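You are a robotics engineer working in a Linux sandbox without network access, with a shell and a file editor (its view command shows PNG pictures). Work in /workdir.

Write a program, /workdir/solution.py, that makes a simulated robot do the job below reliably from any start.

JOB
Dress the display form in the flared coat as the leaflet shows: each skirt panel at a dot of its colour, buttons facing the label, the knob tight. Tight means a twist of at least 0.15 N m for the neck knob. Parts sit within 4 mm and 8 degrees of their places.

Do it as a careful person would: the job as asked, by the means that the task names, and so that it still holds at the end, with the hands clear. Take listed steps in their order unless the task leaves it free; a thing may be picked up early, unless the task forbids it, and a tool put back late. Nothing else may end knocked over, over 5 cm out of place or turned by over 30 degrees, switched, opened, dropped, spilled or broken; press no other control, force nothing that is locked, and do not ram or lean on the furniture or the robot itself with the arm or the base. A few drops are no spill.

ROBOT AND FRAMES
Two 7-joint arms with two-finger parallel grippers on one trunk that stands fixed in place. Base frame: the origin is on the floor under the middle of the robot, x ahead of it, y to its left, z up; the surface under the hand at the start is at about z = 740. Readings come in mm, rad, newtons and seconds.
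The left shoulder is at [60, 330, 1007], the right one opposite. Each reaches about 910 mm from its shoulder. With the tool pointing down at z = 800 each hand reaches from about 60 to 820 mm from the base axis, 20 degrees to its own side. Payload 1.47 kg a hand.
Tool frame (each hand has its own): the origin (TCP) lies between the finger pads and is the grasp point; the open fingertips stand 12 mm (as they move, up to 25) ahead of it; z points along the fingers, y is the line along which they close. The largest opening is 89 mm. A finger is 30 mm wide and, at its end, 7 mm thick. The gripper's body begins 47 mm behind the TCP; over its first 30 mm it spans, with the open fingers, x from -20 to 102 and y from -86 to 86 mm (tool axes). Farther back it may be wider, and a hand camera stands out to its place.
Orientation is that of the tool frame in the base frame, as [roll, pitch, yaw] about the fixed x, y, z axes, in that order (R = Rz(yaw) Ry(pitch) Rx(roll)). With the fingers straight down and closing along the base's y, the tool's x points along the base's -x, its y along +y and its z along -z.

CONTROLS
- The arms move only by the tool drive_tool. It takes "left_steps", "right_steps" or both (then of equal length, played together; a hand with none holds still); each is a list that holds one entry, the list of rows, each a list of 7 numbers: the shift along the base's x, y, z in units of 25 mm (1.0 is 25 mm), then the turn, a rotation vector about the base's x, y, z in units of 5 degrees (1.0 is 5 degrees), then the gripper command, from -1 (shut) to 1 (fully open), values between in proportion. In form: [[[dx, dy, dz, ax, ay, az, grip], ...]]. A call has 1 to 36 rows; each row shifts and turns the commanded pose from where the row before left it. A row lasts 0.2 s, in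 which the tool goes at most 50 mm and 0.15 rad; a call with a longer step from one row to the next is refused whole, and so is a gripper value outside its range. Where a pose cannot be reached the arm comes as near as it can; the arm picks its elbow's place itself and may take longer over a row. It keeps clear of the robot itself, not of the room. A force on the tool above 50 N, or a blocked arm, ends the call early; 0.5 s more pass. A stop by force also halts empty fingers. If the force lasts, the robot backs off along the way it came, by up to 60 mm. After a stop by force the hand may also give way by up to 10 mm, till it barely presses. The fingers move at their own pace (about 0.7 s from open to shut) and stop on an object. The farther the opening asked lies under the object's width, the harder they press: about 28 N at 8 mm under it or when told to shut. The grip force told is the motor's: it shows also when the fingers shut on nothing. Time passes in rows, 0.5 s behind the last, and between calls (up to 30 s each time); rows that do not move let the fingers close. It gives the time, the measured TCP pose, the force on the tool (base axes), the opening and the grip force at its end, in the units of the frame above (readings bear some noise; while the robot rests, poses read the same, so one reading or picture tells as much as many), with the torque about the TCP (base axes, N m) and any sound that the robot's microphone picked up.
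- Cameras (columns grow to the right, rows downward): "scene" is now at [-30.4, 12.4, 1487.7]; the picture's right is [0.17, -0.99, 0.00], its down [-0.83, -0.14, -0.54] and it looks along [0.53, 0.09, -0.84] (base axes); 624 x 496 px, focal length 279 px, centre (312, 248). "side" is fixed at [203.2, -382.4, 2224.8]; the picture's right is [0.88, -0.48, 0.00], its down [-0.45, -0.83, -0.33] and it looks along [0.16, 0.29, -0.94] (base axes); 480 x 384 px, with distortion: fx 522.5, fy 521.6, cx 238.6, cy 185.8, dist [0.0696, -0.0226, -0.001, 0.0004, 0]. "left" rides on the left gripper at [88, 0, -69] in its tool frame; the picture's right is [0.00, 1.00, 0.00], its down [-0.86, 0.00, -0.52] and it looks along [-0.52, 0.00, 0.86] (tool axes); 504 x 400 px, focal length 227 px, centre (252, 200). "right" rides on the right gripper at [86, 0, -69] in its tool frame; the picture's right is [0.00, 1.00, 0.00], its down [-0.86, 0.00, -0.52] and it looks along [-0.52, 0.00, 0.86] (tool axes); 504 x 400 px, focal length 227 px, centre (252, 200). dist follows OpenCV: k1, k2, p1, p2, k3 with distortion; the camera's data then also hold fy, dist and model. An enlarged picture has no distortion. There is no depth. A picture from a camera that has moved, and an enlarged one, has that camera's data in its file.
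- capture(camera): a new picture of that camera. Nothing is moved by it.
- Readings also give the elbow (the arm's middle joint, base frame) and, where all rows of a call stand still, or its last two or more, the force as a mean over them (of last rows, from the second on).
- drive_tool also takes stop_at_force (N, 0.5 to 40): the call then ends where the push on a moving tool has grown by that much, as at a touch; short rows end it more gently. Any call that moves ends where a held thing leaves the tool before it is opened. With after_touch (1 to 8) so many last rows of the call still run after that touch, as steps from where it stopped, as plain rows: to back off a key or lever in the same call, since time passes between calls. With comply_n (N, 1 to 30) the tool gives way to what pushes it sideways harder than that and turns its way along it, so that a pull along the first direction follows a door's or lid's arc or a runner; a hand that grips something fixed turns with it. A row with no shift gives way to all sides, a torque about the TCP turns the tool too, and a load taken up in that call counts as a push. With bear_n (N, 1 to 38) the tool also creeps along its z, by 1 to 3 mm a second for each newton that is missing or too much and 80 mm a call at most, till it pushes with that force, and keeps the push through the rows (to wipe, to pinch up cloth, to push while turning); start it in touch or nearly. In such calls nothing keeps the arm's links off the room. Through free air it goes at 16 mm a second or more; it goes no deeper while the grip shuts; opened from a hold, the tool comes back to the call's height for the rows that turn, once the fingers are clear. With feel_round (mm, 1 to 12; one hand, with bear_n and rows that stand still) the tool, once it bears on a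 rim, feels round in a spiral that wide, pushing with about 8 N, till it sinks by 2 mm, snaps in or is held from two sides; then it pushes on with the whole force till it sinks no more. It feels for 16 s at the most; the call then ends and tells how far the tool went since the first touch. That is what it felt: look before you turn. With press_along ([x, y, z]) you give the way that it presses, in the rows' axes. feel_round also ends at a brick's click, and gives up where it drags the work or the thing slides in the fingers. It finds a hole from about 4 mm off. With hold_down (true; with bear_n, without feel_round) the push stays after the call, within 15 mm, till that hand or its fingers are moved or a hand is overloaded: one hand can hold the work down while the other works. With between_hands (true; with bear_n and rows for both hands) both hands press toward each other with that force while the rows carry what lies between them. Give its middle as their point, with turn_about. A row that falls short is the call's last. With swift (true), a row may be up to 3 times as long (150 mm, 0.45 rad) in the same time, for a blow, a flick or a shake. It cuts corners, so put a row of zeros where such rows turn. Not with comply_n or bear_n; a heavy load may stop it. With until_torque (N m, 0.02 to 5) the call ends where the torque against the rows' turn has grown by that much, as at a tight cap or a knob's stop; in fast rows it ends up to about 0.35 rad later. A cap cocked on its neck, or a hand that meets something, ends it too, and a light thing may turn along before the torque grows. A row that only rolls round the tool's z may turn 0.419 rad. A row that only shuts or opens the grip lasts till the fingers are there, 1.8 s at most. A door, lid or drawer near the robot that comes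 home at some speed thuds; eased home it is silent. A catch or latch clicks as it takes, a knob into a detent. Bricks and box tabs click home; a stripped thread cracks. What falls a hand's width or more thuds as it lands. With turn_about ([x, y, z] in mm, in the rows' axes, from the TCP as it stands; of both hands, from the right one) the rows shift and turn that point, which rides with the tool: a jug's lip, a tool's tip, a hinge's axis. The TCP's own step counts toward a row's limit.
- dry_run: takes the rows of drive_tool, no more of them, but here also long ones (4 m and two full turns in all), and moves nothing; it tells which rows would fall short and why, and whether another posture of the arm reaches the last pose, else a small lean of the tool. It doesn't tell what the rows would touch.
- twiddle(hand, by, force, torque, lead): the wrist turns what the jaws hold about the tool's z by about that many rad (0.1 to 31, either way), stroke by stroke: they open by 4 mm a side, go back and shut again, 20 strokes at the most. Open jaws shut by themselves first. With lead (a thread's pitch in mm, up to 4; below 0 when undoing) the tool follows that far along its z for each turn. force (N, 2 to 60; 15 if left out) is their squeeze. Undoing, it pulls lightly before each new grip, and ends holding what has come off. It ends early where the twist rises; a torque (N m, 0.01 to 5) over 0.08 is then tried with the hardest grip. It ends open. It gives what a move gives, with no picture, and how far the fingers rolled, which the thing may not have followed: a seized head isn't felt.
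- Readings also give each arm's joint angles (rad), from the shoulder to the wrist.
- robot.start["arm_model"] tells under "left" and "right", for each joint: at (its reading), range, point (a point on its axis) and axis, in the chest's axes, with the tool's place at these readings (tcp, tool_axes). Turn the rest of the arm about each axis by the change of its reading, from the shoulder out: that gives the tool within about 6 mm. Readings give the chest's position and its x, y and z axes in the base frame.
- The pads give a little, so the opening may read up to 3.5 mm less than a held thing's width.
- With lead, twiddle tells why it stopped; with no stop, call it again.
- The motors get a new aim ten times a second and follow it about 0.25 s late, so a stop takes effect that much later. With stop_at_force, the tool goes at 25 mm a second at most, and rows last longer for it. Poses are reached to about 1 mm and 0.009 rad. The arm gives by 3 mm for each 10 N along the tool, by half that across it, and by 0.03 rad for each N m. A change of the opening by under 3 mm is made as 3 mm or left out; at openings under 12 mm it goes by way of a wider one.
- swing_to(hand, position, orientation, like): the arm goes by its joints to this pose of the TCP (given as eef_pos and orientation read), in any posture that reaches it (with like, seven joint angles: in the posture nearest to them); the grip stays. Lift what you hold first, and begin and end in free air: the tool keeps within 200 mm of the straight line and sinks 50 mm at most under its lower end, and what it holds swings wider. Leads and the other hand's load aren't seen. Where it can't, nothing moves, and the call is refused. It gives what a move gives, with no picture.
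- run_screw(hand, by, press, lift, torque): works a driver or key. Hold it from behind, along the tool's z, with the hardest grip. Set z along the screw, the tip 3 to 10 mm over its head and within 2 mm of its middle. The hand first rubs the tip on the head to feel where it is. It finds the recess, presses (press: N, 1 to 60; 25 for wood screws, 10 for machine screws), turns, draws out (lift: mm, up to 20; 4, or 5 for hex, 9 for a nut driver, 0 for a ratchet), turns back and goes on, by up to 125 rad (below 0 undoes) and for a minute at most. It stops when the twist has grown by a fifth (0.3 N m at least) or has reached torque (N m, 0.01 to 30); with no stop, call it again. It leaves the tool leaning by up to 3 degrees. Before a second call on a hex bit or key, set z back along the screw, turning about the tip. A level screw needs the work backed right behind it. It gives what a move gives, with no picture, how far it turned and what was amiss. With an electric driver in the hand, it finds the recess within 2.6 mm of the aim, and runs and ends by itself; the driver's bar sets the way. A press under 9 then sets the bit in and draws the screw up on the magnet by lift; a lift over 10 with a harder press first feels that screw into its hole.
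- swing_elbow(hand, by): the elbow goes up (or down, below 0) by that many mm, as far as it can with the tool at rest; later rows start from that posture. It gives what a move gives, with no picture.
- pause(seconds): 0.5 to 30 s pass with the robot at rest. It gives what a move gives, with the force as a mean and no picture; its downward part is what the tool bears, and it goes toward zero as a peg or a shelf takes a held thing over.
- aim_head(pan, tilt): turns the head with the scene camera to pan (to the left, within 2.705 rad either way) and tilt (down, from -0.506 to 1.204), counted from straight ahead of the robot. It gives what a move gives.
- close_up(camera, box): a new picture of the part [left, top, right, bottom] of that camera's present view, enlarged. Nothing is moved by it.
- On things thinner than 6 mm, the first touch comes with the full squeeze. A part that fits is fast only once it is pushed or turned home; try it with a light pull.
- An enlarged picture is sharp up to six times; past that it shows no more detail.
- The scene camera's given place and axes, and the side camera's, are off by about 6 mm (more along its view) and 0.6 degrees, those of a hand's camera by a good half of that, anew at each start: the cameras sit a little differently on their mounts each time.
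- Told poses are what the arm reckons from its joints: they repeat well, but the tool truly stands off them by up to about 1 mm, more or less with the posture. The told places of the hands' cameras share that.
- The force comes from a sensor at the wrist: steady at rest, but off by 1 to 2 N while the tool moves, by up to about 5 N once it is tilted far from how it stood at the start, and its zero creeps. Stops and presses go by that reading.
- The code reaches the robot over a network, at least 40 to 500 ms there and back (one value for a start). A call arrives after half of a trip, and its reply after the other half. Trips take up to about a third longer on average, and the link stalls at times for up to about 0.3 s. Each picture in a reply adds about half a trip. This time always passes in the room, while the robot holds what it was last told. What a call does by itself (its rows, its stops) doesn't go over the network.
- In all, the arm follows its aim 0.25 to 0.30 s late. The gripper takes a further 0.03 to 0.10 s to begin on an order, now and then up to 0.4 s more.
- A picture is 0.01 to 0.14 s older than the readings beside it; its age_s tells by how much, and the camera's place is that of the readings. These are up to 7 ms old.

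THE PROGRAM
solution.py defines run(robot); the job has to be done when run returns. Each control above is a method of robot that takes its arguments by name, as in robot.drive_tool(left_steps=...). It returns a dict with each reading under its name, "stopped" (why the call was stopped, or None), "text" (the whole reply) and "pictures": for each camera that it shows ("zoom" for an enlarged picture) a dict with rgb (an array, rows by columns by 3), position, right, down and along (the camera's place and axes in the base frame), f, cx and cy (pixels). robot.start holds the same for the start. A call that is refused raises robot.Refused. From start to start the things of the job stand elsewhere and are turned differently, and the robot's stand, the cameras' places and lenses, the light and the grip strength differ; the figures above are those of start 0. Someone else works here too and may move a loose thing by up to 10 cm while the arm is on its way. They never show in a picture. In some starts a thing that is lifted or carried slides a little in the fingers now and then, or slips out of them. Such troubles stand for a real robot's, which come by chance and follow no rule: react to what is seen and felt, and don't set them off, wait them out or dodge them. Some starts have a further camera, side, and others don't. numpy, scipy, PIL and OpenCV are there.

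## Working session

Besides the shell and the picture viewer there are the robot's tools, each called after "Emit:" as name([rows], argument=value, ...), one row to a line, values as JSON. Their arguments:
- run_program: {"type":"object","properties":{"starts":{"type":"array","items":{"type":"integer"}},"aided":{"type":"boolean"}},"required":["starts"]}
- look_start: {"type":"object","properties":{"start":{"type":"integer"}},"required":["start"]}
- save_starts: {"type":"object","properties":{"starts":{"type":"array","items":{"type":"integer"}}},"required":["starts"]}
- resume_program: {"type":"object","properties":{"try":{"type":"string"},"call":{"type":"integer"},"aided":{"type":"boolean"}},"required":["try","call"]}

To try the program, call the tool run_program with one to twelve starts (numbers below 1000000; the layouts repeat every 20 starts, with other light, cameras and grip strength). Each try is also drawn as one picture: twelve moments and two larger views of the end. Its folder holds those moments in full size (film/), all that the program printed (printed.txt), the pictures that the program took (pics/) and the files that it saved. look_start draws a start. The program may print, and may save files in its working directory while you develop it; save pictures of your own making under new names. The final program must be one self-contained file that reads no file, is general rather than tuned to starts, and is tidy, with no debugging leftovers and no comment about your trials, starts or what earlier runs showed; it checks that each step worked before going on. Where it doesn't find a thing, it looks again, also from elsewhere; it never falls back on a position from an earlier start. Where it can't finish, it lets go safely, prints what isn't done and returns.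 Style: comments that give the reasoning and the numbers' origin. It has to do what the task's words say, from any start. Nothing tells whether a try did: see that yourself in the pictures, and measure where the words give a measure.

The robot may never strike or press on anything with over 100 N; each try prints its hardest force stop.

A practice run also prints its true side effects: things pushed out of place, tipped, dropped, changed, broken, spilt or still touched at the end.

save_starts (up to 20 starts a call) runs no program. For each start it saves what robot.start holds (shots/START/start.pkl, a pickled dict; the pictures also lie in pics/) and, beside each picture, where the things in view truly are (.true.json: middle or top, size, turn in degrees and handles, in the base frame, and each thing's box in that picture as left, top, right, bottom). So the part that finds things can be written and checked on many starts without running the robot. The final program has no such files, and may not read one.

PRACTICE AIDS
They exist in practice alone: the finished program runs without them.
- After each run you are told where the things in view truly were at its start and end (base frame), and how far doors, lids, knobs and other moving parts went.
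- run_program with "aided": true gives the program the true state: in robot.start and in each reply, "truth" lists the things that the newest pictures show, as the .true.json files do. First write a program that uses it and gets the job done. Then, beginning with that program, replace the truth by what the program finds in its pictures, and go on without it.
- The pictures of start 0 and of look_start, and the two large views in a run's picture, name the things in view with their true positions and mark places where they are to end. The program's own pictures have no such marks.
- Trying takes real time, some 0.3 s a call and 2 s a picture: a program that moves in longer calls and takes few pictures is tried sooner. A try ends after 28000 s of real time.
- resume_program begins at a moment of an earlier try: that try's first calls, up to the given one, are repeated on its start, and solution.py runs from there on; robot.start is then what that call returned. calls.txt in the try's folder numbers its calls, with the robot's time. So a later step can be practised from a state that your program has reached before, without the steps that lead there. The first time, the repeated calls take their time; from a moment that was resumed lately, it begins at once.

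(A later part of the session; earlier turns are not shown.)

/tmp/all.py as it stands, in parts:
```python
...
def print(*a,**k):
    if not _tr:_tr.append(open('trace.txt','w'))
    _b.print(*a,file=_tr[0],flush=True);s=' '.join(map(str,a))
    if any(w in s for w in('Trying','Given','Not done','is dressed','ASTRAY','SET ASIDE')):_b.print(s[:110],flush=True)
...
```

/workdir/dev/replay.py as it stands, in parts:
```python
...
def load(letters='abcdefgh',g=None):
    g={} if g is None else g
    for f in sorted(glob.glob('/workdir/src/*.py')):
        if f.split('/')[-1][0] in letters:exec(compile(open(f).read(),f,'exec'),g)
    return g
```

```bash
cd /workdir; cat src/g_job.py
```

```text
# ---------------------------------------------------------------------------------------------
# Handling
# ---------------------------------------------------------------------------------------------

# A place in the coat: the pose T in the axes of the thing that bears it.
Seat = namedtuple("Seat", "base T")

# The way out of a seat, in its axes: first to just above the pin, post or slot, then to free air.
WAYS = {**dict.fromkeys(PANELS.values(), ((0, 0, 12), (22, 0, 32))), BELT: ((0, 0, 132), (0, 0, 155)),
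        BODICE: ((0, 0, 120), (0, 0, 142)), SLEEVE: ((0, 0, 24), (25, 0, 44)), COLLAR: ((0, 0, 21), (0, 0, 58)),
        DISC: ((0, 0, 20), (0, 0, 45)), KNOB: ((0, 0, 12), (0, 0, 35))}
# A panel is offered with its hem 5 mm out, so that the tab lands first and the hem then swings in.
OFFERS = dict.fromkeys(PANELS.values(), turn(Y, -2.5 * DEG))
IN_HAND = (2.0, 0.8, 2.0, 0.04, 0.1, 0.04)      # between the pads a thing can slide and pivot
NUDGED = (0.7, 0.7, 0.4, 0.002, 0.002, 0.004)   # the form from one picture to the next
PITCH = 1.0         # of the stud's thread
TIGHT = 0.24        # N m: the 0.15 asked for, with room for the sensor's error; the form's weight holds more


class Astray(Failed):
    """A thing is not where it was thought to be."""

    def __init__(self, thing):
        super().__init__(f"the {thing.kind.name} has gone astray")
        self.thing = thing


def misfit(kind, T, goal):
    """How far a thing at T is from the goal: mm at its origin or its middle, and the angle."""
    d = inv(goal) @ T
    points = np.array([np.zeros(3), kind.middle])
    angle = np.arccos(np.clip(d[2, 2], -1, 1)) if kind.period == 0 else np.linalg.norm(rotvec(d))
    return np.linalg.norm(apply(d, points) - points, axis=1).max(), angle


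class Dresser:
    def __init__(self, robot):
        self.rig = Rig(robot)
        self.world = World(self.rig)
        self.grip, self.missed = None, []       # the grip in use, and those that have failed

    # --- looking

    def views(self, arm, points, margin=15.0):
        """Pictures of these points from the hand's camera and, unless the arm hides them, the head's."""
        w = self.world
        eye = w.scene_camera.T[:3, 3]
        free = w.blockers()[-1].shape.hides(points, eye).mean() < 0.7
        return [w.photo(camera, points, margin) for camera in ([arm, None] if free else [arm])]

    def refit(self, thing, views, sigma, frame, guesses=(), good=0.8):
        """Fits a thing where it should be, and if that is poor, from other guesses (poses in frame's axes)."""
        links = [k for view in views for k in view.links] + (thing.carrier.links if thing.carrier else [])

        def restore(T, poses):
            for link, link_pose in zip(links, poses):
                link.T = link_pose
            thing.put(T, thing.carrier)

        start, first, best = thing.T, [k.T for k in links], (-1,)
        for guess in (None, np.eye(4), *guesses):
            restore(start if guess is None else frame @ guess @ inv(frame) @ start, first)
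            thing.loosen(sigma, frame)
            if guess is not None:
                slide(views[0], thing, thing.own[0], 10)
                thing.own[0].prior = thing.own[0].T
                for view in views[1:]:
                    slide(view, thing, view.links[0], 6)
            best = max(best, (self.world.merit(thing, views, 3), thing.T, [k.T for k in links]), key=lambda b: b[0])
            if best[0] > good:
                break
        restore(*best[1:])
        if thing.kind is BODICE:        # only the colour of the placket tells its front from its back
            front = sum(self.world.colour_share(thing, view) for view in views)
            thing.put(best[1] @ turn(Z, np.pi), thing.carrier)
            if sum(self.world.colour_share(thing, view) for view in views) < front + 0.08:
                thing.put(best[1], thing.carrier)
        return best[0]

    def check_hold(self, arm, thing, views=None):
        """Makes sure that the hand still holds the thing and, given pictures, measures how."""
        if arm.width < arm.order + 3:
            raise Astray(thing)
        if views:
            pivots = [turn(Y, a * DEG) for a in (10, -10, 20, -20, 32, -32, 45, -45)]
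            if self.refit(thing, views, IN_HAND, arm.tool @ shift(z=20), pivots) < 0.5:
                raise Failed(f"the {thing.kind.name} is not to be made out in the hand")
            self.note_load(arm, thing)

    @staticmethod
    def note_load(arm, thing):
        points = apply(inv(arm.tool) @ thing.T, thing.kind.hull)
        arm.load = np.column_stack([points, np.full(len(points), 2.0)])

    def measure_coat(self, views, *also, but=None):
        """Fits the form with all that is on it, together with these things, which the caller has loosened.
        What the cameras' places are off by then drops out of the one's pose relative to the other."""
        form = self.world.form
        coat = [t for t in self.world.things if t.rides(form) and t not in (*also, but)]
        start = form.T
        for doubt in (2.5, 8, 25):
            form.loosen(np.multiply(NUDGED, np.array([doubt / 2.5] * 2 + [1, 1, 1, doubt / 2.5]) ** 1.5), form.T)
            if doubt > 10:
                slide(views[-1], form, form.own[0], doubt)
            pairs = [(view, t) for t in coat + list(also) for view in views]
            shares, counts = np.array(fit(pairs, min(doubt, 6))[:len(views) * len(coat)]).T
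            if shares @ counts > 0.6 * counts.sum() > 20:
                return
        form.put(start)
        raise Astray(form)

    # --- where things are taken and left

    @staticmethod
    def targets(kind, seats):
        stops = []
        for seat in seats:
            for T in variants(kind, seat.T):
                offer = OFFERS.get(kind, np.eye(4))
                way = [seat.base.T @ T @ shift(*p) @ offer for p in WAYS[kind]]
                stops.append(Stop(seat.base.T @ T @ offer, way, None, Seat(seat.base, T)))
        return stops

    @staticmethod
    def sources(thing):
        stops = []
        for T in variants(thing.kind, thing.T):
            if thing.seat is None:
                way = [shift(z=45) @ T]
            else:
                seat = thing.seat.base.T @ thing.seat.T
                way = [pose(apply(seat, p), T[:3, :3]) for p in WAYS[thing.kind]]
            stops.append(Stop(T, way, thing))
        return stops

    # --- the moves

    def reach(self, station):
        """Goes to a thing, looks once more, and brings the open fingers round it. Tells whether they are."""
        w, arm, grip, stop = self.world, station.arm, station.grip, station.stop
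        thing = stop.thing
        thing.put(stop.T, thing.carrier)
        w.park(arm.other)
        arm.grip(grip.opening)
        arm.swing(station.q_back, w.obstacles())
        views = self.views(arm, thing.corners)
        level = thing.seat is None and w.beyond_mat(thing.middle) < -thing.kind.radius
        if thing is w.form:
            self.measure_coat(views)
        elif self.refit(thing, views, RESTING if level else TIPPED, pose(thing.middle)) < 0.6:
            raise Astray(thing)
        if max(misfit(thing.kind, thing.T, stop.T) / np.array([4, 4 * DEG])) > 1:
            return False
        if thing.kind.period == 0:
            thing.put(pose(thing.T[:3, 3], axes(thing.T[:3, 2], stop.T[:3, 0])), thing.carrier)
        tool = thing.T @ grip.T
        if arm.move(tool @ shift(z=-15), stop_at_force=6) and not arm.move(tool, speed=10, stop_at_force=3):
            arm.move(arm.tool @ shift(z=-0.7))
        if gap(arm.tool, tool)[0] < 3:
            return True
        self.missed.append(id(grip.T))
        arm.move(tool @ station.back)
        return False

    def take(self, station):
        """Grips a thing and lifts it clear. Tells whether it holds it."""
        arm, grip, stop, thing = station.arm, station.grip, station.stop, station.stop.thing
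        if not self.reach(station):
            return False
        if not -4 < arm.grip(grip.width - 9) - grip.width < 1.5 + 0.1 * grip.width:
            self.missed.append(id(grip.T))
            self.release(station, thing, thing.carrier)
            return False
        lift = [T @ inv(stop.T) @ arm.tool for T in stop.way]
        thing.put(arm.tool @ inv(grip.T), arm)
        self.grip, thing.seat = grip, None
        self.note_load(arm, thing)
        arm.move(lift[0], speed=25, stop_at_force=20)
        self.check_hold(arm, thing)
        if lift[1:]:
            arm.move(*lift[1:], speed=70)
        return True

    @staticmethod
    def release(station, thing, carrier=None):
        arm = station.arm
        thing.put(thing.T, carrier)
        arm.load = np.zeros((0, 4))
        arm.grip(station.grip.opening)
        arm.move(arm.aim @ station.back, speed=50)

    def sight(self, arm, thing, seat):
        """Measures the held thing and its seat in the same pictures. Gives the tool's pose in the thing's axes."""
        goal = seat.base.T @ seat.T
        self.check_hold(arm, thing)
        views = self.views(arm, np.vstack([thing.corners, apply(goal @ inv(thing.T), thing.corners)]), 25)
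        self.check_hold(arm, thing, views)
        if seat.base is not self.world.form:
            seat.base.loosen(SETTLED)
        self.measure_coat(views, thing.loosen(np.multiply(IN_HAND, 0.5), arm.tool @ shift(z=20)))
        return inv(thing.T) @ arm.tool

    def insert(self, station, thing):
        """Lines a held thing up over its seat by sight and lowers it. Tells whether it is home."""
        arm, seat, kind = station.arm, station.stop.tag, thing.kind
        offer, (hover, outside) = OFFERS.get(kind, np.eye(4)), WAYS[kind]

        def at(*offset):
            return seat.base.T @ seat.T @ shift(*offset) @ offer

        hold = self.sight(arm, thing, seat)
        if max(gap(hold, station.grip.T) / np.array([6, 8 * DEG])) > 1:
            return False
        for _ in range(3):
            arm.move(at(*hover) @ hold, speed=50, stop_at_force=5)
            for _ in range(4):
                hold = self.sight(arm, thing, seat)
                miss = inv(at(*hover)) @ thing.T
                if np.linalg.norm(miss[:2, 3]) < 1.0 and misfit(kind, miss, np.eye(4))[1] < 1.2 * DEG:
                    break
                arm.move(at(*hover) @ hold, speed=15)
            # Slowly till it has entered; the stop at a touch comes 0.25 s late.
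            entered = max(0.7, hover[2] - 35)
            if arm.move(at(*hover) @ hold, at(0, 0, entered) @ hold, speed=6, stop_at_force=3) and entered > 1:
                if arm.move(at(0, 0, 8) @ hold, speed=20, stop_at_force=5):
                    arm.move(at(0, 0, 0.7) @ hold, speed=6, stop_at_force=3)
            hold = self.sight(arm, thing, seat)
            height = (inv(at()) @ thing.T)[2, 3]
            if kind is KNOB:
                return height < hover[2] - 3 and np.linalg.norm((inv(at()) @ thing.T)[:2, 3]) < 2
            if 2.5 < height < hover[2] - 9:      # it has entered, and only rubs
                arm.move(shift(z=0.7 - height) @ arm.tool, speed=12, stop_at_force=9)
                hold = self.sight(arm, thing, seat)
            if max(misfit(kind, thing.T, at()) / np.array([3, 6 * DEG])) < 1:
                return True
            arm.move(shift(z=at(*hover)[2, 3] - thing.T[2, 3]) @ arm.tool, speed=25, stop_at_force=12)
            hold = self.sight(arm, thing, seat)
        arm.move(at(*outside) @ hold, speed=50, stop_at_force=8)
        return False

    def lay_down(self, station, thing):
        arm, stop = station.arm, station.stop
        arm.swing(station.q_out, self.world.obstacles())
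        self.check_hold(arm, thing, self.views(arm, thing.corners))
        hold = inv(thing.T) @ arm.tool
        if max(gap(hold, station.grip.T) / np.array([6, 8 * DEG])) < 1:
            arm.move(shift(z=6) @ stop.T @ hold, stop_at_force=6)
            arm.move(shift(z=-2) @ stop.T @ hold, speed=8, stop_at_force=3)
            self.check_hold(arm, thing)
            self.release(station, thing)
            if thing.kind.lying(stop.T)[2, :3] @ stop.T[2, :3] < 0.99:     # it was let go to tip over
                raise Astray(thing)

    def screw(self, station, knob):
        """Turns the knob, which is between the fingers, down the stud. It is tight once the wrist has
        felt the twist rise with the knob on the disc; higher up, that means that it has caught askew."""
        arm, form, tight = station.arm, self.world.form, False
        knob.put(knob.T, form)
        for _ in range(8):
            start = arm.tool[2, 3]
            stopped = self.rig.call("twiddle", hand=arm.name, by=31, lead=PITCH, torque=TIGHT)["stopped"]
            arm.aim, arm.order, arm.load = arm.tool, arm.width, np.zeros((0, 4))
            knob.put(shift(z=arm.tool[2, 3] - start) @ knob.T, form)
            self.inspect(arm, knob)
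            height = (inv(form.T @ knob.seat.T) @ knob.T)[2, 3]
            if stopped and "twist" in stopped:
                tight = height < 2
                if tight:
                    break
                self.rig.call("twiddle", hand=arm.name, by=-2 * np.pi, lead=-PITCH, force=40)
                arm.aim, arm.order = arm.tool, arm.width
                arm.grip(station.grip.opening)
            centred = pose(apply(knob.T, (0, 0, station.grip.T[2, 3])), axes(-Z, arm.tool[:3, 0]))
            arm.move(centred, speed=10, stop_at_force=5)
        self.release(station, knob, form)
        knob.sits = self.inspect(arm, knob) and tight

    def off_seat(self, thing, views):
        """Measures a thing on the form. Gives the share that it uses of the 4 mm and 8 degrees allowed."""
        self.measure_coat(views, but=thing)
        seat, start = thing.seat.base.T @ thing.seat.T, thing.T
        # A free fit can slide along the line of sight, onto the edges beside the thing's own. It counts
        # only where it explains the pictures better than a fit that stays near the seat.
        thing.put(seat, thing.carrier)
        merit, near = self.world.merit(thing.loosen((0.7, 0.012), seat), views, 1.2), thing.T
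        thing.put(start, thing.carrier)
        free = self.refit(thing, views, (1.5, 0.03), start, [inv(start) @ seat], good=1)
        if max(merit, free) < 0.5:
            raise Astray(thing)
        if merit > free - 0.03:
            thing.put(near, thing.carrier)
        thing.loosen(SETTLED, thing.T)
        return max(misfit(thing.kind, thing.T, thing.seat.base.T @ thing.seat.T) / np.array([4, 8 * DEG]))

    def inspect(self, arm, thing):
        return self.off_seat(thing, self.views(arm, thing.corners, 25)) < 0.75

    def review(self, kinds):
        """Looks at the coat from both sides and from the front, since the hand may have pushed one part
        while it set the next. A part that no picture shows well keeps its last measure."""
        w, views = self.world, []
        things = [t for t in w.things if t.kind in kinds and t.sits]
        corners = np.vstack([t.corners for t in things])
        for arm in w.arms:
            w.park(arm.other)
            directions = [heading(arm.side * a * DEG, e * DEG) for a in (90, 110, 135, 160) for e in (55, 40)]
            if w.vantage(arm, corners.mean(0), 280, directions) is not None:
                views.append(w.photo(arm, corners, 20))
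        w.park(w.arms[-1])
        views.append(w.photo(None, corners, 20))
        self.measure_coat(views)
        for thing in things:
            good = [view for view in views if len(view.outline(thing)[0]) > 30]
            thing.sits = not good or self.off_seat(thing, good) < 0.9

    def move_form(self, angle, position):
        """Turns the form by the angle and brings it to the position. It weighs 1.3 kg, and hangs by its
        post just clear of the mat meanwhile, in as many strokes as the wrist needs."""
        w, form = self.world, self.world.form
        for _ in range(8):
            start, planner = form.T, Planner(w, FORM)
            if abs(angle) < 3 * DEG and np.linalg.norm((position - start[:3, 3])[:2]) < 4:
                return
            for share in (1, 0.67, 0.5, 0.34, 0.2):
                way = [pose(t * (position - start[:3, 3]) * [1, 1, 0] + 4 * Z) @ start @ turn(Z, t * angle)
                       for t in np.linspace(0, share, int(abs(share * angle) / (15 * DEG)) + 2)]
                stops, obstacles = [Stop(start, way, form)], w.obstacles(but=form)
                stations = [s for arm in w.arms for grip in self.grips(FORM) for s in planner.stations(arm, grip, stops)
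                            if arm.follow(s.q_out, [way[-1] @ grip.T @ s.back], obstacles, Arm.REST) is not None]
                if stations:
                    break
            else:
                raise Failed("the form's post is out of reach")
            station = min(stations, key=lambda s: s.cost + s.grip.cost)
            if self.take(station):
                arm = station.arm
                arm.move(shift(z=start[2, 3] - form.T[2, 3] - 2.5) @ arm.tool, speed=8, stop_at_force=15)
                self.release(station, form)
                form.put(pose((*form.T[:2, 3], start[2, 3])) @ turn(Z, yaw_of(form.T)))
                self.measure_coat(self.views(arm, form.corners))
            angle -= share * angle + wrap(yaw_of(form.T) - yaw_of(start) - share * angle)
        raise Failed("the form cannot be turned")
```

```bash
cd /workdir; cat src/h_job.py; cat dev/t10.py dev/dbg.py dev/rec.py dev/off.py
```

```text
# ---------------------------------------------------------------------------------------------
# The job
# ---------------------------------------------------------------------------------------------

KIT = {PANELS[RED]: 5, PANELS[PALE]: 5, BELT: 1, BODICE: 1, SLEEVE: 2, COLLAR: 1, DISC: 1, KNOB: 1}
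# The leaflet's order. The coat is looked over after each stage, while its parts can still be set right.
STAGES = [(PANELS[RED],), tuple(PANELS.values()), (BELT, BODICE, SLEEVE), (SLEEVE, COLLAR, DISC, KNOB)]
HANDY = 6.0         # a plan that costs more is weighed against turning the form or laying the thing elsewhere


def pin_seat(form, face):
    return Seat(form, turn(Z, face * FACE) @ shift(19.5, 0, WAIST))


class Job(Dresser):
    def __init__(self, robot):
        super().__init__(robot)
        self.home = None        # where the form is to stand
        self.offers = 0         # how often what is in the hand may still be offered to its seat

    def grips(self, kind):
        """A grip that has failed is tried less readily."""
        return [grip._replace(cost=grip.cost + 1.5 * self.missed.count(id(grip.T))) for grip in GRIPS[kind]]

    def seats(self, kind):
        """Each part lies on the one before: 2 mm of tabs, 12 of belt, the bodice's 82.8 to the shoulders
        and 99.8 to the top of the neck, 8.9 of disc."""
        w = self.world
        if kind in PANELS.values():
            return [pin_seat(w.form, face) for face in w.faces[kind.main]]
        if kind is SLEEVE:
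            return [Seat(w.of(BODICE)[0], turn(Z, side * np.pi / 2) @ shift(30, 0, 82.8)) for side in (1, -1)]
        if kind is COLLAR:
            return [Seat(w.of(BODICE)[0], shift(z=82.8))]
        return [Seat(w.form, shift(z=WAIST + {BELT: 2, BODICE: 14, DISC: 113.8, KNOB: 122.7}[kind]))]

    def free(self, kind):
        """The seats for this kind that nothing sits in yet."""
        taken = [t.seat.T[:3, 3] for t in self.world.of(kind) if t.sits]
        return [seat for seat in self.seats(kind) if not any(np.allclose(seat.T[:3, 3], p) for p in taken)]

    def loose(self, kind):
        """Where each thing of this kind that is still to go on can be taken. One that hangs badly comes first."""
        things = [t for t in self.world.of(kind) if not t.sits]
        return [self.sources(t) for t in [t for t in things if t.seat] or things]

    def better_turn(self, kind, cost):
        """A turn of the form after which the next panel costs clearly less than now, or None. Of those,
        the one that brings most open faces within easy reach, and if it can, the label back to the front."""
        w, form = self.world, self.world.form
        start, things, costs, options = form.T, w.things, {}, []
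        form.put(self.home)
        w.things = [t for t in things if t.carrier is not form]     # each face's cost, as if it were bare
        for panel in PANELS.values():
            planner, sources = Planner(w, panel), sum(self.loose(panel), [])
            faces = [self.targets(panel, [pin_seat(form, k)]) for k in range(10)]
            plans = [planner.transfer(sources or face, face, GRIPS[panel]) for face in faces]
            costs[panel] = [plan.cost if plan else 99 for plan in plans]
        form.put(start)
        w.things = things
        for k in range(10):
            now, then = ([costs[panel][(round(yaw_of(seat.T) / FACE) + k) % 10] for seat in self.free(panel)]
                         for panel in (kind, PANELS[PALE]))
            angle = wrap(yaw_of(self.home) + k * FACE - yaw_of(start))
            if abs(angle) > FACE / 2 and min(now) + 2 < cost:
                options.append((np.minimum(now, 10).sum() + 0.3 * np.minimum(then, 10).sum() + 0.3 * abs(angle) + 4 * (k > 0), angle))
        return min(options)[1] if options else None

    def free_spots(self, kind):
        """Spots on the mat that are as clear of everything as can be had, and near the arms."""
        w, chosen = self.world, []
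        x, y = w.mat_half - kind.radius - 10
        spots = np.array([apply(w.mat, (u, v, 0)) for u in np.linspace(-x, x, 9) for v in np.linspace(-y, y, 25)])
        others = [t.distance for t in w.things if not any(map(t.rides, w.arms))]
        room = clearance(np.column_stack([spots + 12 * Z, np.full(len(spots), kind.radius)])[:, None], others)
        cost = np.hypot(spots[:, 0] - 430, 0.5 * (np.abs(spots[:, 1]) - 120)) + 6 * np.clip(40 - room, 0, None)
        for p in spots[np.argsort(cost)]:
            if len(chosen) < 4 and all(np.linalg.norm(p - c) > 110 for c in chosen):
                chosen.append(p)
        return chosen

    def places(self, thing):
        """Places to lay a thing down: the way up that it came in the kit, tilted so that it tips into that
        way, or else as it is. Each has a cost, which holds if no way is known from there to the seat."""
        kind, obstacles = thing.kind, self.world.obstacles(but=thing)[2:]
        rests, spots = [(kind.rests[0], 14)], self.free_spots(kind)
        if kind.lying(thing.T) is not kind.rests[0]:
            rests += [(T, 2 + i) for i, T in enumerate(kind.tips)] + [(kind.lying(thing.T), 25)]
        for rest, cost in rests:
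            for p in spots:
                poses = [pose(p) @ turn(Z, a * DEG) @ rest for a in range(0, 360, 45)]
                hull = np.column_stack([kind.hull, np.zeros(len(kind.hull))])
                around = [Stop(U, [shift(z=45) @ U]) for U in poses if clearance(placed(hull, U), obstacles) > 10]
                for stops in [around] if kind.period == 0 else [[stop] for stop in around]:
                    yield stops, cost

    def relay(self, planner, thing, targets, first_leg):
        """The cheapest first leg to a place from which the thing can go to its seat, with the cost of both."""
        best = None
        for count, (stops, cost) in enumerate(self.places(thing)):
            if first := first_leg(stops):
                second = planner.transfer(stops, targets, GRIPS[thing.kind])
                cost = first.cost + 2 + (second.cost if second else cost)
                best = first._replace(cost=cost) if best is None or cost < best.cost else best
            if best and best.cost < HANDY + count / 8:
                break
        return best

    def fetch(self, kind):
        """Takes up the next thing. The one that is hardest to bring goes first, while it has most choice."""
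        planner, grips = Planner(self.world, kind), self.grips(kind)
        targets, loose = self.targets(kind, self.free(kind)), self.loose(kind)
        plans = [plan for sources in loose if (plan := planner.transfer(sources, targets, grips))]
        plan = max((p for p in plans if p.cost < HANDY), key=lambda p: p.cost, default=None)
        if plan is None:
            plan = min(plans, key=lambda p: p.cost, default=None)
            cost = plan.cost if plan else 50
            if kind in PANELS.values() and (angle := self.better_turn(kind, cost)) is not None:
                return self.move_form(angle, self.home[:3, 3])
            other = self.relay(planner, loose[0][0].thing, targets, lambda stops: planner.transfer(loose[0], stops, grips))
            plan = other if other and other.cost < cost else plan
        if plan is None:
            raise Astray(loose[0][0].thing)     # it may not lie as it seemed to
        self.offers = 2 if plan.leave.stop.tag else 0
        thing = plan.take.stop.thing
        if kind is not KNOB or thing.seat is None:
            self.take(plan.take)
        elif self.reach(plan.take):
            self.screw(plan.take, thing)

    def deliver(self, thing):
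        """Puts a held thing on the form or, if it cannot go there as it is held, lays it down."""
        w, arm, kind, planner = self.world, thing.carrier, thing.kind, Planner(self.world, thing.kind)
        self.check_hold(arm, thing)
        self.check_hold(arm, thing, self.views(arm, thing.corners))
        # A way that was just within reach for the grip as planned serves for a grip very like it.
        held, targets = self.grip._replace(T=inv(thing.T) @ arm.tool), self.targets(kind, self.free(kind))
        grips = [held, self.grip] if max(gap(held.T, self.grip.T) / np.array([4, 6 * DEG])) < 1 else [held]

        def delivery(stops):
            return next(filter(None, (planner.delivery(arm, grip, stops) for grip in grips)), None)

        station = self.offers and delivery(targets)
        if not station:
            station = self.relay(planner, thing, targets, delivery)
            if station is None:
                raise Failed(f"there is no place to lay down the {kind.name}")
            return self.lay_down(station, thing)
        self.offers -= 1
        seat, slipped = station.stop.tag, False
        arm.swing(station.q_out, w.obstacles())
        try:
            if not self.insert(station, thing):
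                return self.missed.append(id(self.grip.T))
        except Astray as trouble:
            if trouble.thing is not thing:
                raise
            slipped = True      # perhaps into its seat: the look that follows tells
            thing.put(seat.base.T @ seat.T, arm)
        thing.seat = seat
        if kind is KNOB and not slipped:
            self.screw(station, thing)
        else:
            self.release(station, thing, w.form)
            thing.sits = self.inspect(arm, thing) and kind is not KNOB

    # --- when something has gone wrong

    def held(self):
        return next((t for t in self.world.things if t.carrier in self.world.arms), None)

    def back_off(self, arm):
        """Draws a hand that is close to something back along its fingers."""
        if arm.room(arm.q[None], self.world.obstacles())[0] < 15:
            arm.move(arm.tool @ shift(z=-50), speed=40, stop_at_force=10)

    def set_aside(self, thing):
        """Lowers what the hand holds onto a free spot till it touches, however it hangs, and lets go."""
        w, arm, kind = self.world, thing.carrier, thing.kind
        obstacles, options = w.obstacles(), []
        for spot in self.free_spots(kind):
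            for yaw in range(0, 360, 45):
                low = pose(spot + (tip(arm.width) + 2) * Z, axes(-Z, heading(yaw * DEG)))
                if clearance(placed(hand_balls(OPEN), shift(z=5) @ low), obstacles) > 0:
                    high = shift(z=2 * kind.radius + 15) @ low
                    options += [(cost, q, low) for q, cost in arm.best_postures(high, obstacles, arm.q)
                                if arm.follow(q, [low], obstacles, arm.other.q) is not None]
        if not options:
            raise Failed(f"there is no room to put down the {kind.name}")
        _, q, low = min(options, key=lambda o: o[0])
        arm.swing(q, obstacles)
        arm.move(low, speed=15, stop_at_force=2.5)
        thing.put(thing.T)
        arm.load = np.zeros((0, 4))
        arm.grip(arm.width + 25)
        arm.move(shift(z=2 * kind.radius) @ arm.tool, speed=50)

    def find_again(self, thing):
        """Someone has moved a thing, or it has slipped from the hand."""
        w = self.world
        for arm in w.arms:
            if thing.carrier is arm:
                arm.load = np.zeros((0, 4))
                arm.grip(self.grip.opening)
                thing.put(thing.T)
        if thing is not w.form:
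            w.things.remove(thing)
        for arm in w.arms:
            self.back_off(arm)
        if thing is w.form:
            w.find_form_again()
        elif w.search([thing.kind], thing.middle):
            raise Failed(f"the {thing.kind.name} is not to be found again")

    def persist(self, step, done, tries):
        """Repeats a step till it is done, and makes good what goes wrong on the way."""
        failures = 0
        for _ in range(tries):
            try:
                if done():
                    return
                step()
            except Astray as trouble:
                print(f"Looking again: {trouble}.")
                self.find_again(trouble.thing)
            except Failed as trouble:
                print(f"Trying again: {trouble}.")
                failures += 1
                for arm in self.world.arms:
                    self.back_off(arm)
                if failures % 2 == 0 and (thing := self.held()):
                    self.set_aside(thing)
                    self.find_again(thing)
        if not done():
            raise Failed("it does not come right")

    # --- the whole

    def fill(self, kind):
        self.persist(lambda: self.deliver(self.held()) if self.held() else self.fetch(kind),
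                     lambda: not self.free(kind), 12 + 5 * KIT[kind])

    def working_place(self):
        """The knob is turned with the fingers straight down, and so an arm reaches 640 mm from its shoulder.
        A form that stands farther off is brought nearer, if it can be, by less than 5 cm."""
        w, start = self.world, self.world.form.T
        rim = np.column_stack([ring(100, -8), np.zeros(32)])
        others = [t.distance for t in w.things if t is not w.form]

        def cost(step):
            reach = min(np.linalg.norm((start[:3, 3] + step - arm.shoulder)[:2]) for arm in w.arms)
            room, way = clearance(placed(rim, pose(step) @ start), others), np.linalg.norm(step)
            return (max(0, reach - 605) + 20 * max(0, reach - 636) + 0.5 * way + 20 * (way > 0)
                    + 5 * max(0, way - 45) + 5 * max(0, 25 - room) + 1000 * (room < 3))

        return pose(min((d * heading(a * DEG) for d in range(0, 90, 3) for a in range(100, 261, 5)), key=cost)) @ start

    def work(self):
        w = self.world
        w.survey()
        self.home = self.working_place()
        for kinds in STAGES:
            if kinds[0] in (PANELS[RED], BELT):
                self.persist(lambda: self.move_form(wrap(yaw_of(self.home) - yaw_of(w.form.T)), self.home[:3, 3]),
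                             lambda: max(gap(w.form.T, self.home) / np.array([5, 3 * DEG])) < 1, 3)
            for _ in range(3):
                for kind in kinds:
                    self.fill(kind)
                try:
                    self.review(kinds)
                except Astray as trouble:
                    self.find_again(trouble.thing)
                if not any(map(self.free, kinds)):
                    break
            else:
                raise Failed("the parts do not stay in their places")

    def finish(self):
        """Puts down what is still held and takes the hands clear."""
        if thing := self.held():
            self.set_aside(thing)
        for arm in self.world.arms:
            self.back_off(arm)
            self.world.park(arm)


def run(robot):
    job = Job(robot)
    for part in (job.work, job.finish):
        try:
            part()
        except (Failed, robot.Refused) as trouble:
            print(f"Given up: {trouble}.")
    counts = {kind.name: count - sum(t.sits for t in job.world.of(kind)) for kind, count in KIT.items()}
    left = ", ".join(f"{count} x {name}" for name, count in counts.items() if count)
    print(f"Not done: {left}." if left else "The form is dressed and the knob is tight.")
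_run=run
def run(robot):_run(Recorder(robot))
# dev hooks: overlays, checkpoints, timing
import os,glob
_n=[0]
def _draw(view,bodies):
    im=view.rgb.copy()
    for b,col in bodies:
        for u in view.outline(b,4)[1].round().astype(int):im[u[1],u[0]]=col
    return im
def _save(self,name,views,main):
    w=self.world;ims=[_draw(v,[(t,(0,255,255) if t in main else (0,255,0)) for t in w.things]) for v in views]
    W=np.zeros((500,sum(i.shape[1] for i in ims),3),np.uint8);x=0
    for i in ims:W[:i.shape[0],x:x+i.shape[1]]=i[:500];x+=i.shape[1]
    Image.fromarray(W).save(f'o{self.rig.robot.n:04d}_{name}.jpg',quality=88)
def _wrap(cls,name,after):
    f=getattr(cls,name)
    def g(self,*a,**k):
        r=f(self,*a,**k);after(self,r,*a,**k);return r
    setattr(cls,name,g)
def _p(self,*a):print(f'[{self.rig.robot.n} {self.rig.now["time"]:.0f}s]',*a,flush=True)
def _tw(T):t=twist(T);t[3:]/=DEG;return t.round(1)
_refit=Dresser.refit
def refit(self,thing,views,*a,**k):
    T0=thing.T;r=_refit(self,thing,views,*a,**k)
    self._v=views
    if not getattr(self,'_rev',0) or r<.6:_p(self,'refit',thing.kind.name,round(r,2),len(views),'moved',_tw(inv(T0)@thing.T))
    if thing.carrier is None or r<.7:_save(self,'refit',views,[thing])
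    return r
Dresser.refit=refit
def _sight(self,r,arm,thing,seat):
    _p(self,'  sight',_tw(inv(seat.base.T@seat.T)@thing.T),'F',arm.reading('contact_force').round(1),'w',arm.width);_save(self,'sight',self._v,[thing])
_wrap(Dresser,'sight',_sight)
def _insp(self,r,arm,thing):
    _p(self,'INSPECT',thing.kind.name,r,_tw(inv(thing.seat.base.T@thing.seat.T)@thing.T),'form',self.world.form.T[:3,3].round(1),round(yaw_of(self.world.form.T)/DEG,1));_save(self,'inspect',self._v,[thing])
_wrap(Dresser,'inspect',_insp)
def _take(self,r,st):
    g=st.grip;_p(self,'take',st.stop.thing.kind.name,st.arm.name,r,'cost',round(st.cost,1),'grip',[i for i,h in enumerate(GRIPS[st.stop.thing.kind]) if h.T is g.T],'w',st.arm.width,'F',st.arm.reading('contact_force').round(1))
_wrap(Dresser,'take',_take)
def _drive(self,r,*a,**k):
    if not r:print(f'[{self.rig.robot.n}]    stopped:',self.rig.now['stopped'],self.reading('contact_force').round(1),flush=True)
_wrap(Arm,'drive',_drive)
KINDS={k.name:k for k in [FORM,*PANELS.values(),BELT,BODICE,SLEEVE,RACK,COLLAR,DISC,KNOB]}
def checkpoint(d,name=''):
    w=d.world;ix=lambda c:None if c is None else c.name if isinstance(c,Arm) else w.things.index(c)
    S=dict(things=[(t.kind.name,t.T,ix(t.carrier),t.seat and (ix(t.seat.base),t.seat.T)) for t in w.things],clutter=[c.__dict__ for c in w.clutter],
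      w={k:getattr(w,k) for k in('table','mat','mat_half','casts','faces')},scene=w.scene_camera.prior,arms={a.name:(a.mount.T,a.order,a.load,a.aim) for a in w.arms},
      start=Recorder.pack(None,d.rig.robot.start),now={k:v for k,v in d.rig.now.items() if k!='pictures'},extra={k:v for k,v in d.__dict__.items() if isinstance(v,np.ndarray)})
    pickle.dump(S,open(f'ck{d.rig.robot.n:04d}.pkl','wb'));_p(d,'checkpoint',name,round(_time.time()-_T0))
def restore(robot,path):
    S=pickle.load(open(path,'rb'));st=S['start'];st['pictures']={k:{**p,'rgb':cv2.imdecode(p['rgb'],1)} for k,p in st['pictures'].items()}
    live=robot.start;robot.start=st;robot.n=int(path[-8:-4]);d=Job(robot);w=d.world;d.rig.now.update(S['now']);d.rig.now.update({k:v for k,v in live.items() if k!='pictures'})
    w.__dict__.update(S['w']);d.__dict__.update(S['extra']);w.scene_camera=Link(S['scene']);w.clutter=[]
    for c in S['clutter']:s=Shape();s.__dict__.update(c);w.clutter.append(s)
    for a in w.arms:m,a.order,a.load,a.aim=S['arms'][a.name];a.mount=Link(m)
    w.things=[Thing(KINDS[k],T) for k,T,_,_ in S['things']];w.form=w.things[0]
    for t,(k,T,c,seat) in zip(w.things,S['things']):
        if c is not None:t.put(T,d.rig.arms[c] if isinstance(c,str) else w.things[c])
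        if c==0:t.loosen(SETTLED,T)
        if seat:t.seat=Seat(w.things[seat[0]],seat[1]);t.sits=True
        if t.kind is RACK:t.shape=RACK.bulk
    return d
_T0=_time.time()

def _ck(self,r,*a):
    if not any(len(a.load) for a in self.world.arms):checkpoint(self)
_wrap(Job,'deliver',_ck)
_wrap(Job,'move_form',lambda self,r,a,p:_p(self,'FORM turned',round(a/DEG),self.world.form.T[:3,3].round(1),round(yaw_of(self.world.form.T)/DEG,1)))
_wrap(Job,'lay_down',lambda self,r,st,t:_p(self,'LAID',t.kind.name,t.middle.round(0),t.carrier))
_wrap(World,'survey',lambda self,r:print('survey',[(t.kind.name[:5],*t.middle.round(0).tolist()) for t in self.things if t.kind not in PANELS.values()],round(_time.time()-_T0)))
_fa=Job.find_again
def find_again(self,t):
    _p(self,'ASTRAY',t.kind.name,t.middle.round(0),t.carrier and getattr(t.carrier,'name','on form'));checkpoint(self);_fa(self,t)
    n=self.world.things[-1];_p(self,'FOUND',n.kind.name,n.middle.round(0),'up',n.T[2,:3].round(2));checkpoint(self)
Job.find_again=find_again
_sw=Arm.swing
def swing(self,goal,obs):
    q=self.q;_sw(self,goal,obs)
    if len(self.load):print('   carried: strays(direct)',round(self.strays(q,goal)),'dq',np.abs(goal-q).sum().round(1))
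Arm.swing=swing
def _off(self,r,thing,views):
    if getattr(self,'_rev',0):_p(self,'  review',thing.kind.name,round(r,2),_tw(inv(thing.seat.base.T@thing.seat.T)@thing.T),len(views))
_wrap(Dresser,'off_seat',_off)
_rv=Dresser.review
def review(self,kinds):
    self._rev=1
    try:_rv(self,kinds)
    finally:self._rev=0
    _save(self,'review',self._v,[]);checkpoint(self,'review')
Dresser.review=review
_call=Rig.call
def call(self,c,**k):
    r=_call(self,c,**k)
    if c=='twiddle':print(f'[{self.robot.n}] twiddle',k['by'],r['fingers rolled'],r['strokes'],r['stopped'],r[k['hand']+'_eef_pos'],flush=True)
    return r
Rig.call=call
_wrap(Job,'set_aside',lambda self,r,t:_p(self,'SET ASIDE',t.kind.name))
def _sl(self,r,s):
    t=s.things[0];print(f'[{self.rig.robot.n}] second look',t.kind.name,round(s.merit,2),t.middle.round(0),t.T[2,:3].round(2),'->',r and (r.middle.round(0),r.T[2,:3].round(2)),self._m[-1:],len(self._m))
    if r:_save(types.SimpleNamespace(world=types.SimpleNamespace(things=self.things+[r]),rig=self.rig),'second',self._vs,[r])
import types
_me=World.merit
def merit(self,thing,views,doubt):
    r=_me(self,thing,views,doubt);self._vs=views
    if len(views)==1:self._m=[]
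    else:self._m=sorted(getattr(self,'_m',[])+[round(r,2)])
    return r
World.merit=merit
_wrap(World,'second_look',_sl)
import pickle,time as _time
from PIL import Image
np.set_printoptions(precision=2,suppress=True,linewidth=170)
class Recorder:
    """logs every call so that a run can be replayed offline"""
    def __init__(s,robot):
        s.r=robot;s.start=robot.start;s.Refused=robot.Refused;s.f=open('log.pkl','wb');pickle.dump(s.pack(robot.start),s.f);s.n=0
    def pack(s,r):
        r=dict(r);r['pictures']={k:{**p,'rgb':cv2.imencode('.png',p['rgb'])[1]} for k,p in r.get('pictures',{}).items()};return r
    def __getattr__(s,name):
        def f(**k):
            s.n+=1
            try:r=getattr(s.r,name)(**k)
            except s.Refused as e:
                s.n-=1;pickle.dump((name,k,str(e)),s.f);s.f.flush();raise
            pickle.dump((name,k,s.pack(r)),s.f);s.f.flush();return r
        return f
import builtins as _b
_tr=[]
def print(*a,**k):
    if not _tr:_tr.append(open('trace.txt','w'))
    _b.print(*a,file=_tr[0],flush=True);s=' '.join(map(str,a))
    if any(w in s for w in('Trying','Given','Not done','is dressed','ASTRAY','SET ASIDE')):_b.print(s[:110],flush=True)
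"""offline world from a checkpoint"""
import sys,subprocess,types,pickle,glob
sys.path.insert(0,'/workdir/dev')
src=''.join(open(f).read()+'\n\n' for f in sorted(glob.glob('/workdir/src/*.py')))+open('/workdir/dev/rec.py').read()+open('/workdir/dev/dbg.py').read()
open('/tmp/all.py','w').write(src);exec(compile(src,'/tmp/all.py','exec'))
class Dummy:
    start={};Refused=KeyError
def ck(path):
    return restore(Dummy(),path if path[0]=='/' else '/workdir/runs/'+path)
```

```bash
cd /workdir; cat dev/replay.py dev/upto.py dev/show.py; python3 - <<'E'
import pickle
f=open('runs/025_start68/log.pkl','rb');pickle.load(f);n=0
while True:
    try:name,k,r=pickle.load(f)
    except EOFError:break
    if isinstance(r,str):print(n,name,[round(x) for x in k.get('position',[])],r[:250])
    else:
        n+=1
        if 225<=n<=240:print('   ',n,name,r.get('stopped'),r.get('left_eef_pos'),r.get('left_joint angles'),r.get('text','')[:0])
E
```

```text
import pickle,cv2,numpy as np,glob
def unpack(r):
    r=dict(r);r['pictures']={k:{**p,'rgb':cv2.imdecode(p['rgb'],1)} for k,p in r.get('pictures',{}).items()};return r
class End(Exception):pass
class Replay:
    class Refused(Exception):pass
    def __init__(s,d):
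        s.f=open(d+'/log.pkl','rb');s.start=unpack(pickle.load(s.f));s.n=0;s.last=None
    def __getattr__(s,name):
        def f(**k):
            try:nm,kw,r=pickle.load(s.f)
            except EOFError:raise End(name)
            s.n+=1
            if nm!=name:raise End(f'{s.n} {nm} != {name}')
            s.last=(nm,kw,r)
            if isinstance(r,str):raise s.Refused(r)
            return unpack(r)
        return f
def calls(d):
    f=open(d+'/log.pkl','rb');out=[('start',{},pickle.load(f))]
    while True:
        try:out.append(pickle.load(f))
        except EOFError:return out
def load(letters='abcdefgh',g=None):
    g={} if g is None else g
    for f in sorted(glob.glob('/workdir/src/*.py')):
        if f.split('/')[-1][0] in letters:exec(compile(open(f).read(),f,'exec'),g)
    return g
"""upto.py RUN N: replays a run with its own program to call N and writes /tmp/RUN/ckNNNN.pkl"""
import sys,os;sys.path.insert(0,'/workdir/dev')
from replay import *
run,N=sys.argv[1],int(sys.argv[2]);d='/workdir/runs/'+run;os.makedirs('/tmp/'+run,exist_ok=True);os.chdir('/tmp/'+run)
g={};exec(compile(open(d+'/solution.py').read(),d+'/solution.py','exec'),g)
R=Replay(d);rec=g['Recorder'](R);job=g['Job'](rec)
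call=g['Rig'].call
def c(self,name,**k):
    if rec.n>=N:raise End('upto')
    return call(self,name,**k)
g['Rig'].call=c
try:job.work()
except (End,g['Failed']) as e:print('ended',e,rec.n)
g['checkpoint'](job)
import sys;sys.path.insert(0,'/workdir/dev')
from replay import *
np.set_printoptions(precision=2,suppress=True,linewidth=200)
d,a,b=sys.argv[1],int(sys.argv[2]),int(sys.argv[3]);off=int(sys.argv[4]) if len(sys.argv)>4 else 0
C=[c for c in calls('/workdir/runs/'+d) if not isinstance(c[2],str)];ims=[]
for i,(n,k,r) in enumerate(C):
    i+=off
    if a<=i<=b and i>off:
        h=k.get('hand') or ('left' if 'left_steps' in k else 'right')
        if h+'_eef_pos' in r and n not in('capture','close_up'):
            rows=np.array(k.get(h+'_steps',[[[0]*7]]))[0]
            print(i,n,h,len(rows),rows[:,:3].sum(0)*25,round((rows[-1,6]+1)*44.5,1),'->',np.array(r[h+'_eef_pos']),'F',np.array(r[h+'_contact_force']),'T',np.array(r[h+'_wrist_torque']),'w',r[h+'_width'],r[h+'_grasp_force'],r['stopped'] or '',*([r['text'][:400]] if n=='twiddle' else []))
        else:
            print(i,n,k.get('camera'))
            for p in r['pictures'].values():cv2.imwrite(f'/tmp/c{i}.png',cv2.imdecode(p['rgb'],1)[...,::-1])
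    225 close_up None None None 
    226 close_up None None None 
226 swing_to [383, -107, 995] it found no way there; nothing moved
    227 swing_to None [357.8, -123.5, 850.7] [0.902, 0.719, 0.421, 1.454, -0.735, 1.553, 2.409] 
227 swing_to [383, -107, 995] it found no way there; nothing moved
    228 swing_to None [373.1, -101.8, 906.9] [0.824, 0.656, 0.614, 1.583, -1.073, 1.735, 2.276] 
228 swing_to [383, -107, 995] it found no way there; nothing moved
228 swing_to [380, -102, 946] it found no way there; nothing moved
    229 drive_tool None [375.9, -101.8, 925.1] [0.846, 0.627, 0.604, 1.607, -1.126, 1.756, 2.241] 
    230 close_up None None None 
230 swing_to [383, -97, 949] it found no way there; nothing moved
230 swing_to [378, -100, 933] it found no way there; nothing moved
    231 drive_tool None [376.1, -101.7, 924.9] [0.846, 0.627, 0.604, 1.607, -1.126, 1.756, 2.239] 
    232 swing_to None [348.8, -128.3, 899.5] [0.724, 0.567, 0.602, 1.576, -0.716, 1.468, 2.143] 
    233 swing_to None [344.2, -187.9, 934.9] [0.588, 0.504, 0.613, 1.55, -0.305, 1.185, 2.044] 
    234 drive_tool None [343.8, -188.6, 827.0] [0.628, 0.63, 0.538, 1.676, -0.382, 0.944, 2.094] 
    235 drive_tool stopped in row 15 (left hand): the force on the tool changed by as much as was asked; the commanded pose now lies on the row's line, as far along as the tool got [343.3, -188.6, 788.3] [0.653, 0.691, 0.501, 1.693, -0.415, 0.867, 2.115] 
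    236 drive_tool None [343.3, -188.6, 788.3] [0.653, 0.691, 0.501, 1.693, -0.415, 0.867, 2.115] 
    237 drive_tool None [343.3, -188.3, 932.4] [0.628, 0.494, 0.56, 1.557, -0.279, 1.173, 2.03] 
    238 swing_to None [343.4, -188.1, 1061.2] [0.688, 0.471, 0.559, 1.208, -0.244, 1.529, 1.993] 
    239 swing_to None [563.5, 367.3, 1107.0] [-0.26, 0.136, 0.251, 1.475, -0.113, 1.567, 0.99] 
    240 swing_to None [188.0, 717.4, 1141.8] [-1.21, -0.197, -0.037, 1.747, -0.007, 1.604, 0.003] 
259 swing_to [383, -97, 949] it found no way there; nothing moved
260 swing_to [383, -97, 949] it found no way there; nothing moved
261 swing_to [383, -97, 949] it found no way there; nothing moved
261 swing_to [378, -106, 924] it found no way there; nothing moved
339 swing_to [437, -259, 979] it found no way there; nothing moved
445 swing_to [465, -47, 1071] it found no way there; nothing moved
564 swing_to [460, -40, 1069] it found no way there; nothing moved
```

```bash
cd /workdir; sed -n 1,200p runs/025_start63/trace.txt | grep -n -i -B3 -A6 "form" | grep -v sight | head -80 | cut -c1-220; ls runs/025_start63 | head -30
```

```text
1-[37] second look bodice 1.0 [535. 574. 769.] [ 0.99 -0.15  0.04] -> (array([536., 574., 768.]), array([ 0.99, -0.15,  0.04])) [] 0
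2:survey [('form', 610.0, 60.0, 885.0), ('sleev', 669.0, 425.0, 808.0), ('belt', 721.0, -362.0, 755.0), ('colla', 458.0, -332.0, 755.0), ('neck ', 481.0, -387.0, 750.0), ('knob', 708.0, -300.0, 763.0), ('bodic', 536.0, 5
3-[43 105s] refit red panel 0.91 2 moved [-0.4 -0.3 -0.2 -0.4  0.3 -0. ]
4-[47 114s] take red panel left True cost 0.1 grip [0] w 10.1 F [0.5 0.1 0.1]
5-[49 114s] refit red panel 0.83 2 moved [-0.6 -0.5 -0.5  0.3 -0.4 -0.1]
6-   carried: strays(direct) 0 dq 3.3
7-[53 119s] refit red panel 0.92 2 moved [-0.1 -0.1  0.1  0.1  0.2 -0.1]
--
11-[59 126s] refit red panel 0.89 2 moved [-0.4 -0.1 -0.3  0.  -0.2  0. ]
13-[63 130s] refit red panel 0.96 2 moved [-0.2 -0.  -1.3  0.6  2.1 -0. ]
14:[63 130s] INSPECT red panel True [-0.3  0.  -0.6  0.2 -0.1 -0.1] form [609.6  59.9 764.8] 180.0
15-[63 130s] checkpoint  157
16-[67 135s] refit red panel 0.92 2 moved [-0.1 -0.   0.6 -0.5  0.3 -0. ]
17-[71 144s] take red panel left True cost 0.0 grip [0] w 10.1 F [0.7 0.5 0. ]
18-[73 144s] refit red panel 0.87 2 moved [ 0.5 -0.5 -0.7  0.1  0.1  0.2]
19-   carried: strays(direct) 36 dq 7.5
20-[76 152s] refit red panel 0.88 1 moved [-0.1 -0.1 -0.3 -0.4  0.2  0.5]
--
24-[80 158s] refit red panel 0.87 1 moved [-0.   0.  -0.1  0.  -0.  -0.1]
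26-[83 161s] refit red panel 0.94 1 moved [-0.3  0.1 -2.4 -0.   2.  -0.1]
27:[83 161s] INSPECT red panel True [-0.2 -0.1 -0.2 -0.1  0.  -0. ] form [609.4  59.9 765. ] 179.9
28-[83 161s] checkpoint  194
29-[88 169s] refit red panel 0.92 2 moved [-0.3 -0.4 -0.6 -0.2  0.  -0.1]
30-[92 178s] take red panel left True cost 0.0 grip [9] w 10.1 F [0.6 0.1 0.3]
31-[94 178s] refit red panel 0.87 2 moved [ 0.  -0.6 -0.6  0.1 -0.1  0.2]
32-   carried: strays(direct) 40 dq 6.4
33-[98 191s] refit red panel 0.9 2 moved [-0.1  0.1 -0.4 -0.1  0.5 -0.1]
--
37-[104 197s] refit red panel 0.88 2 moved [-0.4 -0.2 -0.5  0.1  0.3 -0.1]
39-[108 201s] refit red panel 0.94 2 moved [-0.9  0.2 -1.4  0.2  2.2 -0.3]
40:[108 201s] INSPECT red panel True [-0.5  0.4 -0.4  0.  -0.3  0.1] form [609.3  59.4 765.5] 180.0
41-[108 201s] checkpoint  242
42:[119 230s] take form left True cost 0.0 grip [0] w 12.7 F [-0.5  1.  -2.2]
43-[120]    stopped: stopped in row 7 (left hand): the force on the tool changed by as much as was asked; the commanded pose now lies on the row's line, as far along as the tool got [ 0.8 -0.1  0.6]
44:[124 236s] FORM turned 144 [609.6  60.  765.6] -38.2
45-[129 244s] refit red panel 0.9 2 moved [ 0.   0.1 -0.2 -0.2  0.4 -0.2]
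46-[133 252s] take red panel left True cost 0.0 grip [0] w 10.1 F [0.4 0.2 0.6]
47-[135 252s] refit red panel 0.81 2 moved [-0.  -0.4 -1.1  0.4 -0.5 -0.2]
48-   carried: strays(direct) 13 dq 4.5
49-[139 257s] refit red panel 0.91 2 moved [ 0.3  0.1  0.6  0.   0.4 -0.1]
--
53-[145 264s] refit red panel 0.88 2 moved [-0.2 -0.1 -0.1  0.1 -0.1  0. ]
55-[149 268s] refit red panel 0.98 2 moved [-0.1 -0.1 -1.9  0.5  2.4 -0.1]
56:[149 268s] INSPECT red panel True [ 0.1 -0.1 -0.3  0.2 -0.1 -0.3] form [608.9  59.1 764.7] -38.3
57-[149 268s] checkpoint  326
58-[156 278s] refit red panel 0.91 2 moved [-0.2 -1.1 -0.3 -0.3  0.2  0. ]
59-[160 287s] take red panel left True cost 0.0 grip [0] w 10.1 F [0.5 0.6 0.9]
60-[162 287s] refit red panel 0.81 2 moved [ 0.8 -0.6 -0.2 -0.1  0.2  0.5]
61-   carried: strays(direct) 17 dq 5.6
62-[165 293s] refit red panel 0.88 1 moved [ 0.2  0.1  0.1 -0.2  0.3  0.1]
--
66-[169 299s] refit red panel 0.88 1 moved [-0.2 -0.  -0.2 -0.1 -0.  -0. ]
68-[172 302s] refit red panel 0.95 1 moved [ 0.1  0.3 -1.4  0.4  2.8 -0.6]
69:[172 302s] INSPECT red panel True [-0.3  0.1 -0.4  0.1  0.1  0. ] form [608.5  59.3 764.7] -38.6
70-[172 302s] checkpoint  364
71-[187 327s] refit red panel 0.16 3 moved [-2.1 -3.5  1.3  0.5  0.7  0. ]
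72:[187 327s] ASTRAY red panel [644.  27. 831.] on form
73-[187 327s] checkpoint  384
74-[209] second look red panel 0.61 [909. 622. 752.] [-0.81 -0.49 -0.33] -> None [np.float64(0.47)] 60
75-[212] second look red panel 0.58 [960. 508. 756.] [-0.89  0.37 -0.26] -> None [np.float64(0.41)] 60
76-Given up: the red panel is not to be found again.
77-Not done: 1 x red panel, 5 x cream panel, 1 x belt, 1 x bodice, 2 x sleeve, 1 x collar, 1 x neck disc, 1 x knob.
calls.txt
ck0063.pkl
ck0083.pkl
ck0108.pkl
ck0149.pkl
ck0172.pkl
ck0187.pkl
film
film.png
log.pkl
o0037_second.jpg
o0043_refit.jpg
o0053_sight.jpg
o0056_sight.jpg
o0059_sight.jpg
o0063_inspect.jpg
o0067_refit.jpg
o0076_sight.jpg
o0078_sight.jpg
o0080_sight.jpg
o0083_inspect.jpg
o0088_refit.jpg
o0098_sight.jpg
o0101_sight.jpg
o0104_sight.jpg
o0108_inspect.jpg
o0129_refit.jpg
o0139_sight.jpg
o0142_sight.jpg
o0145_sight.jpg
```

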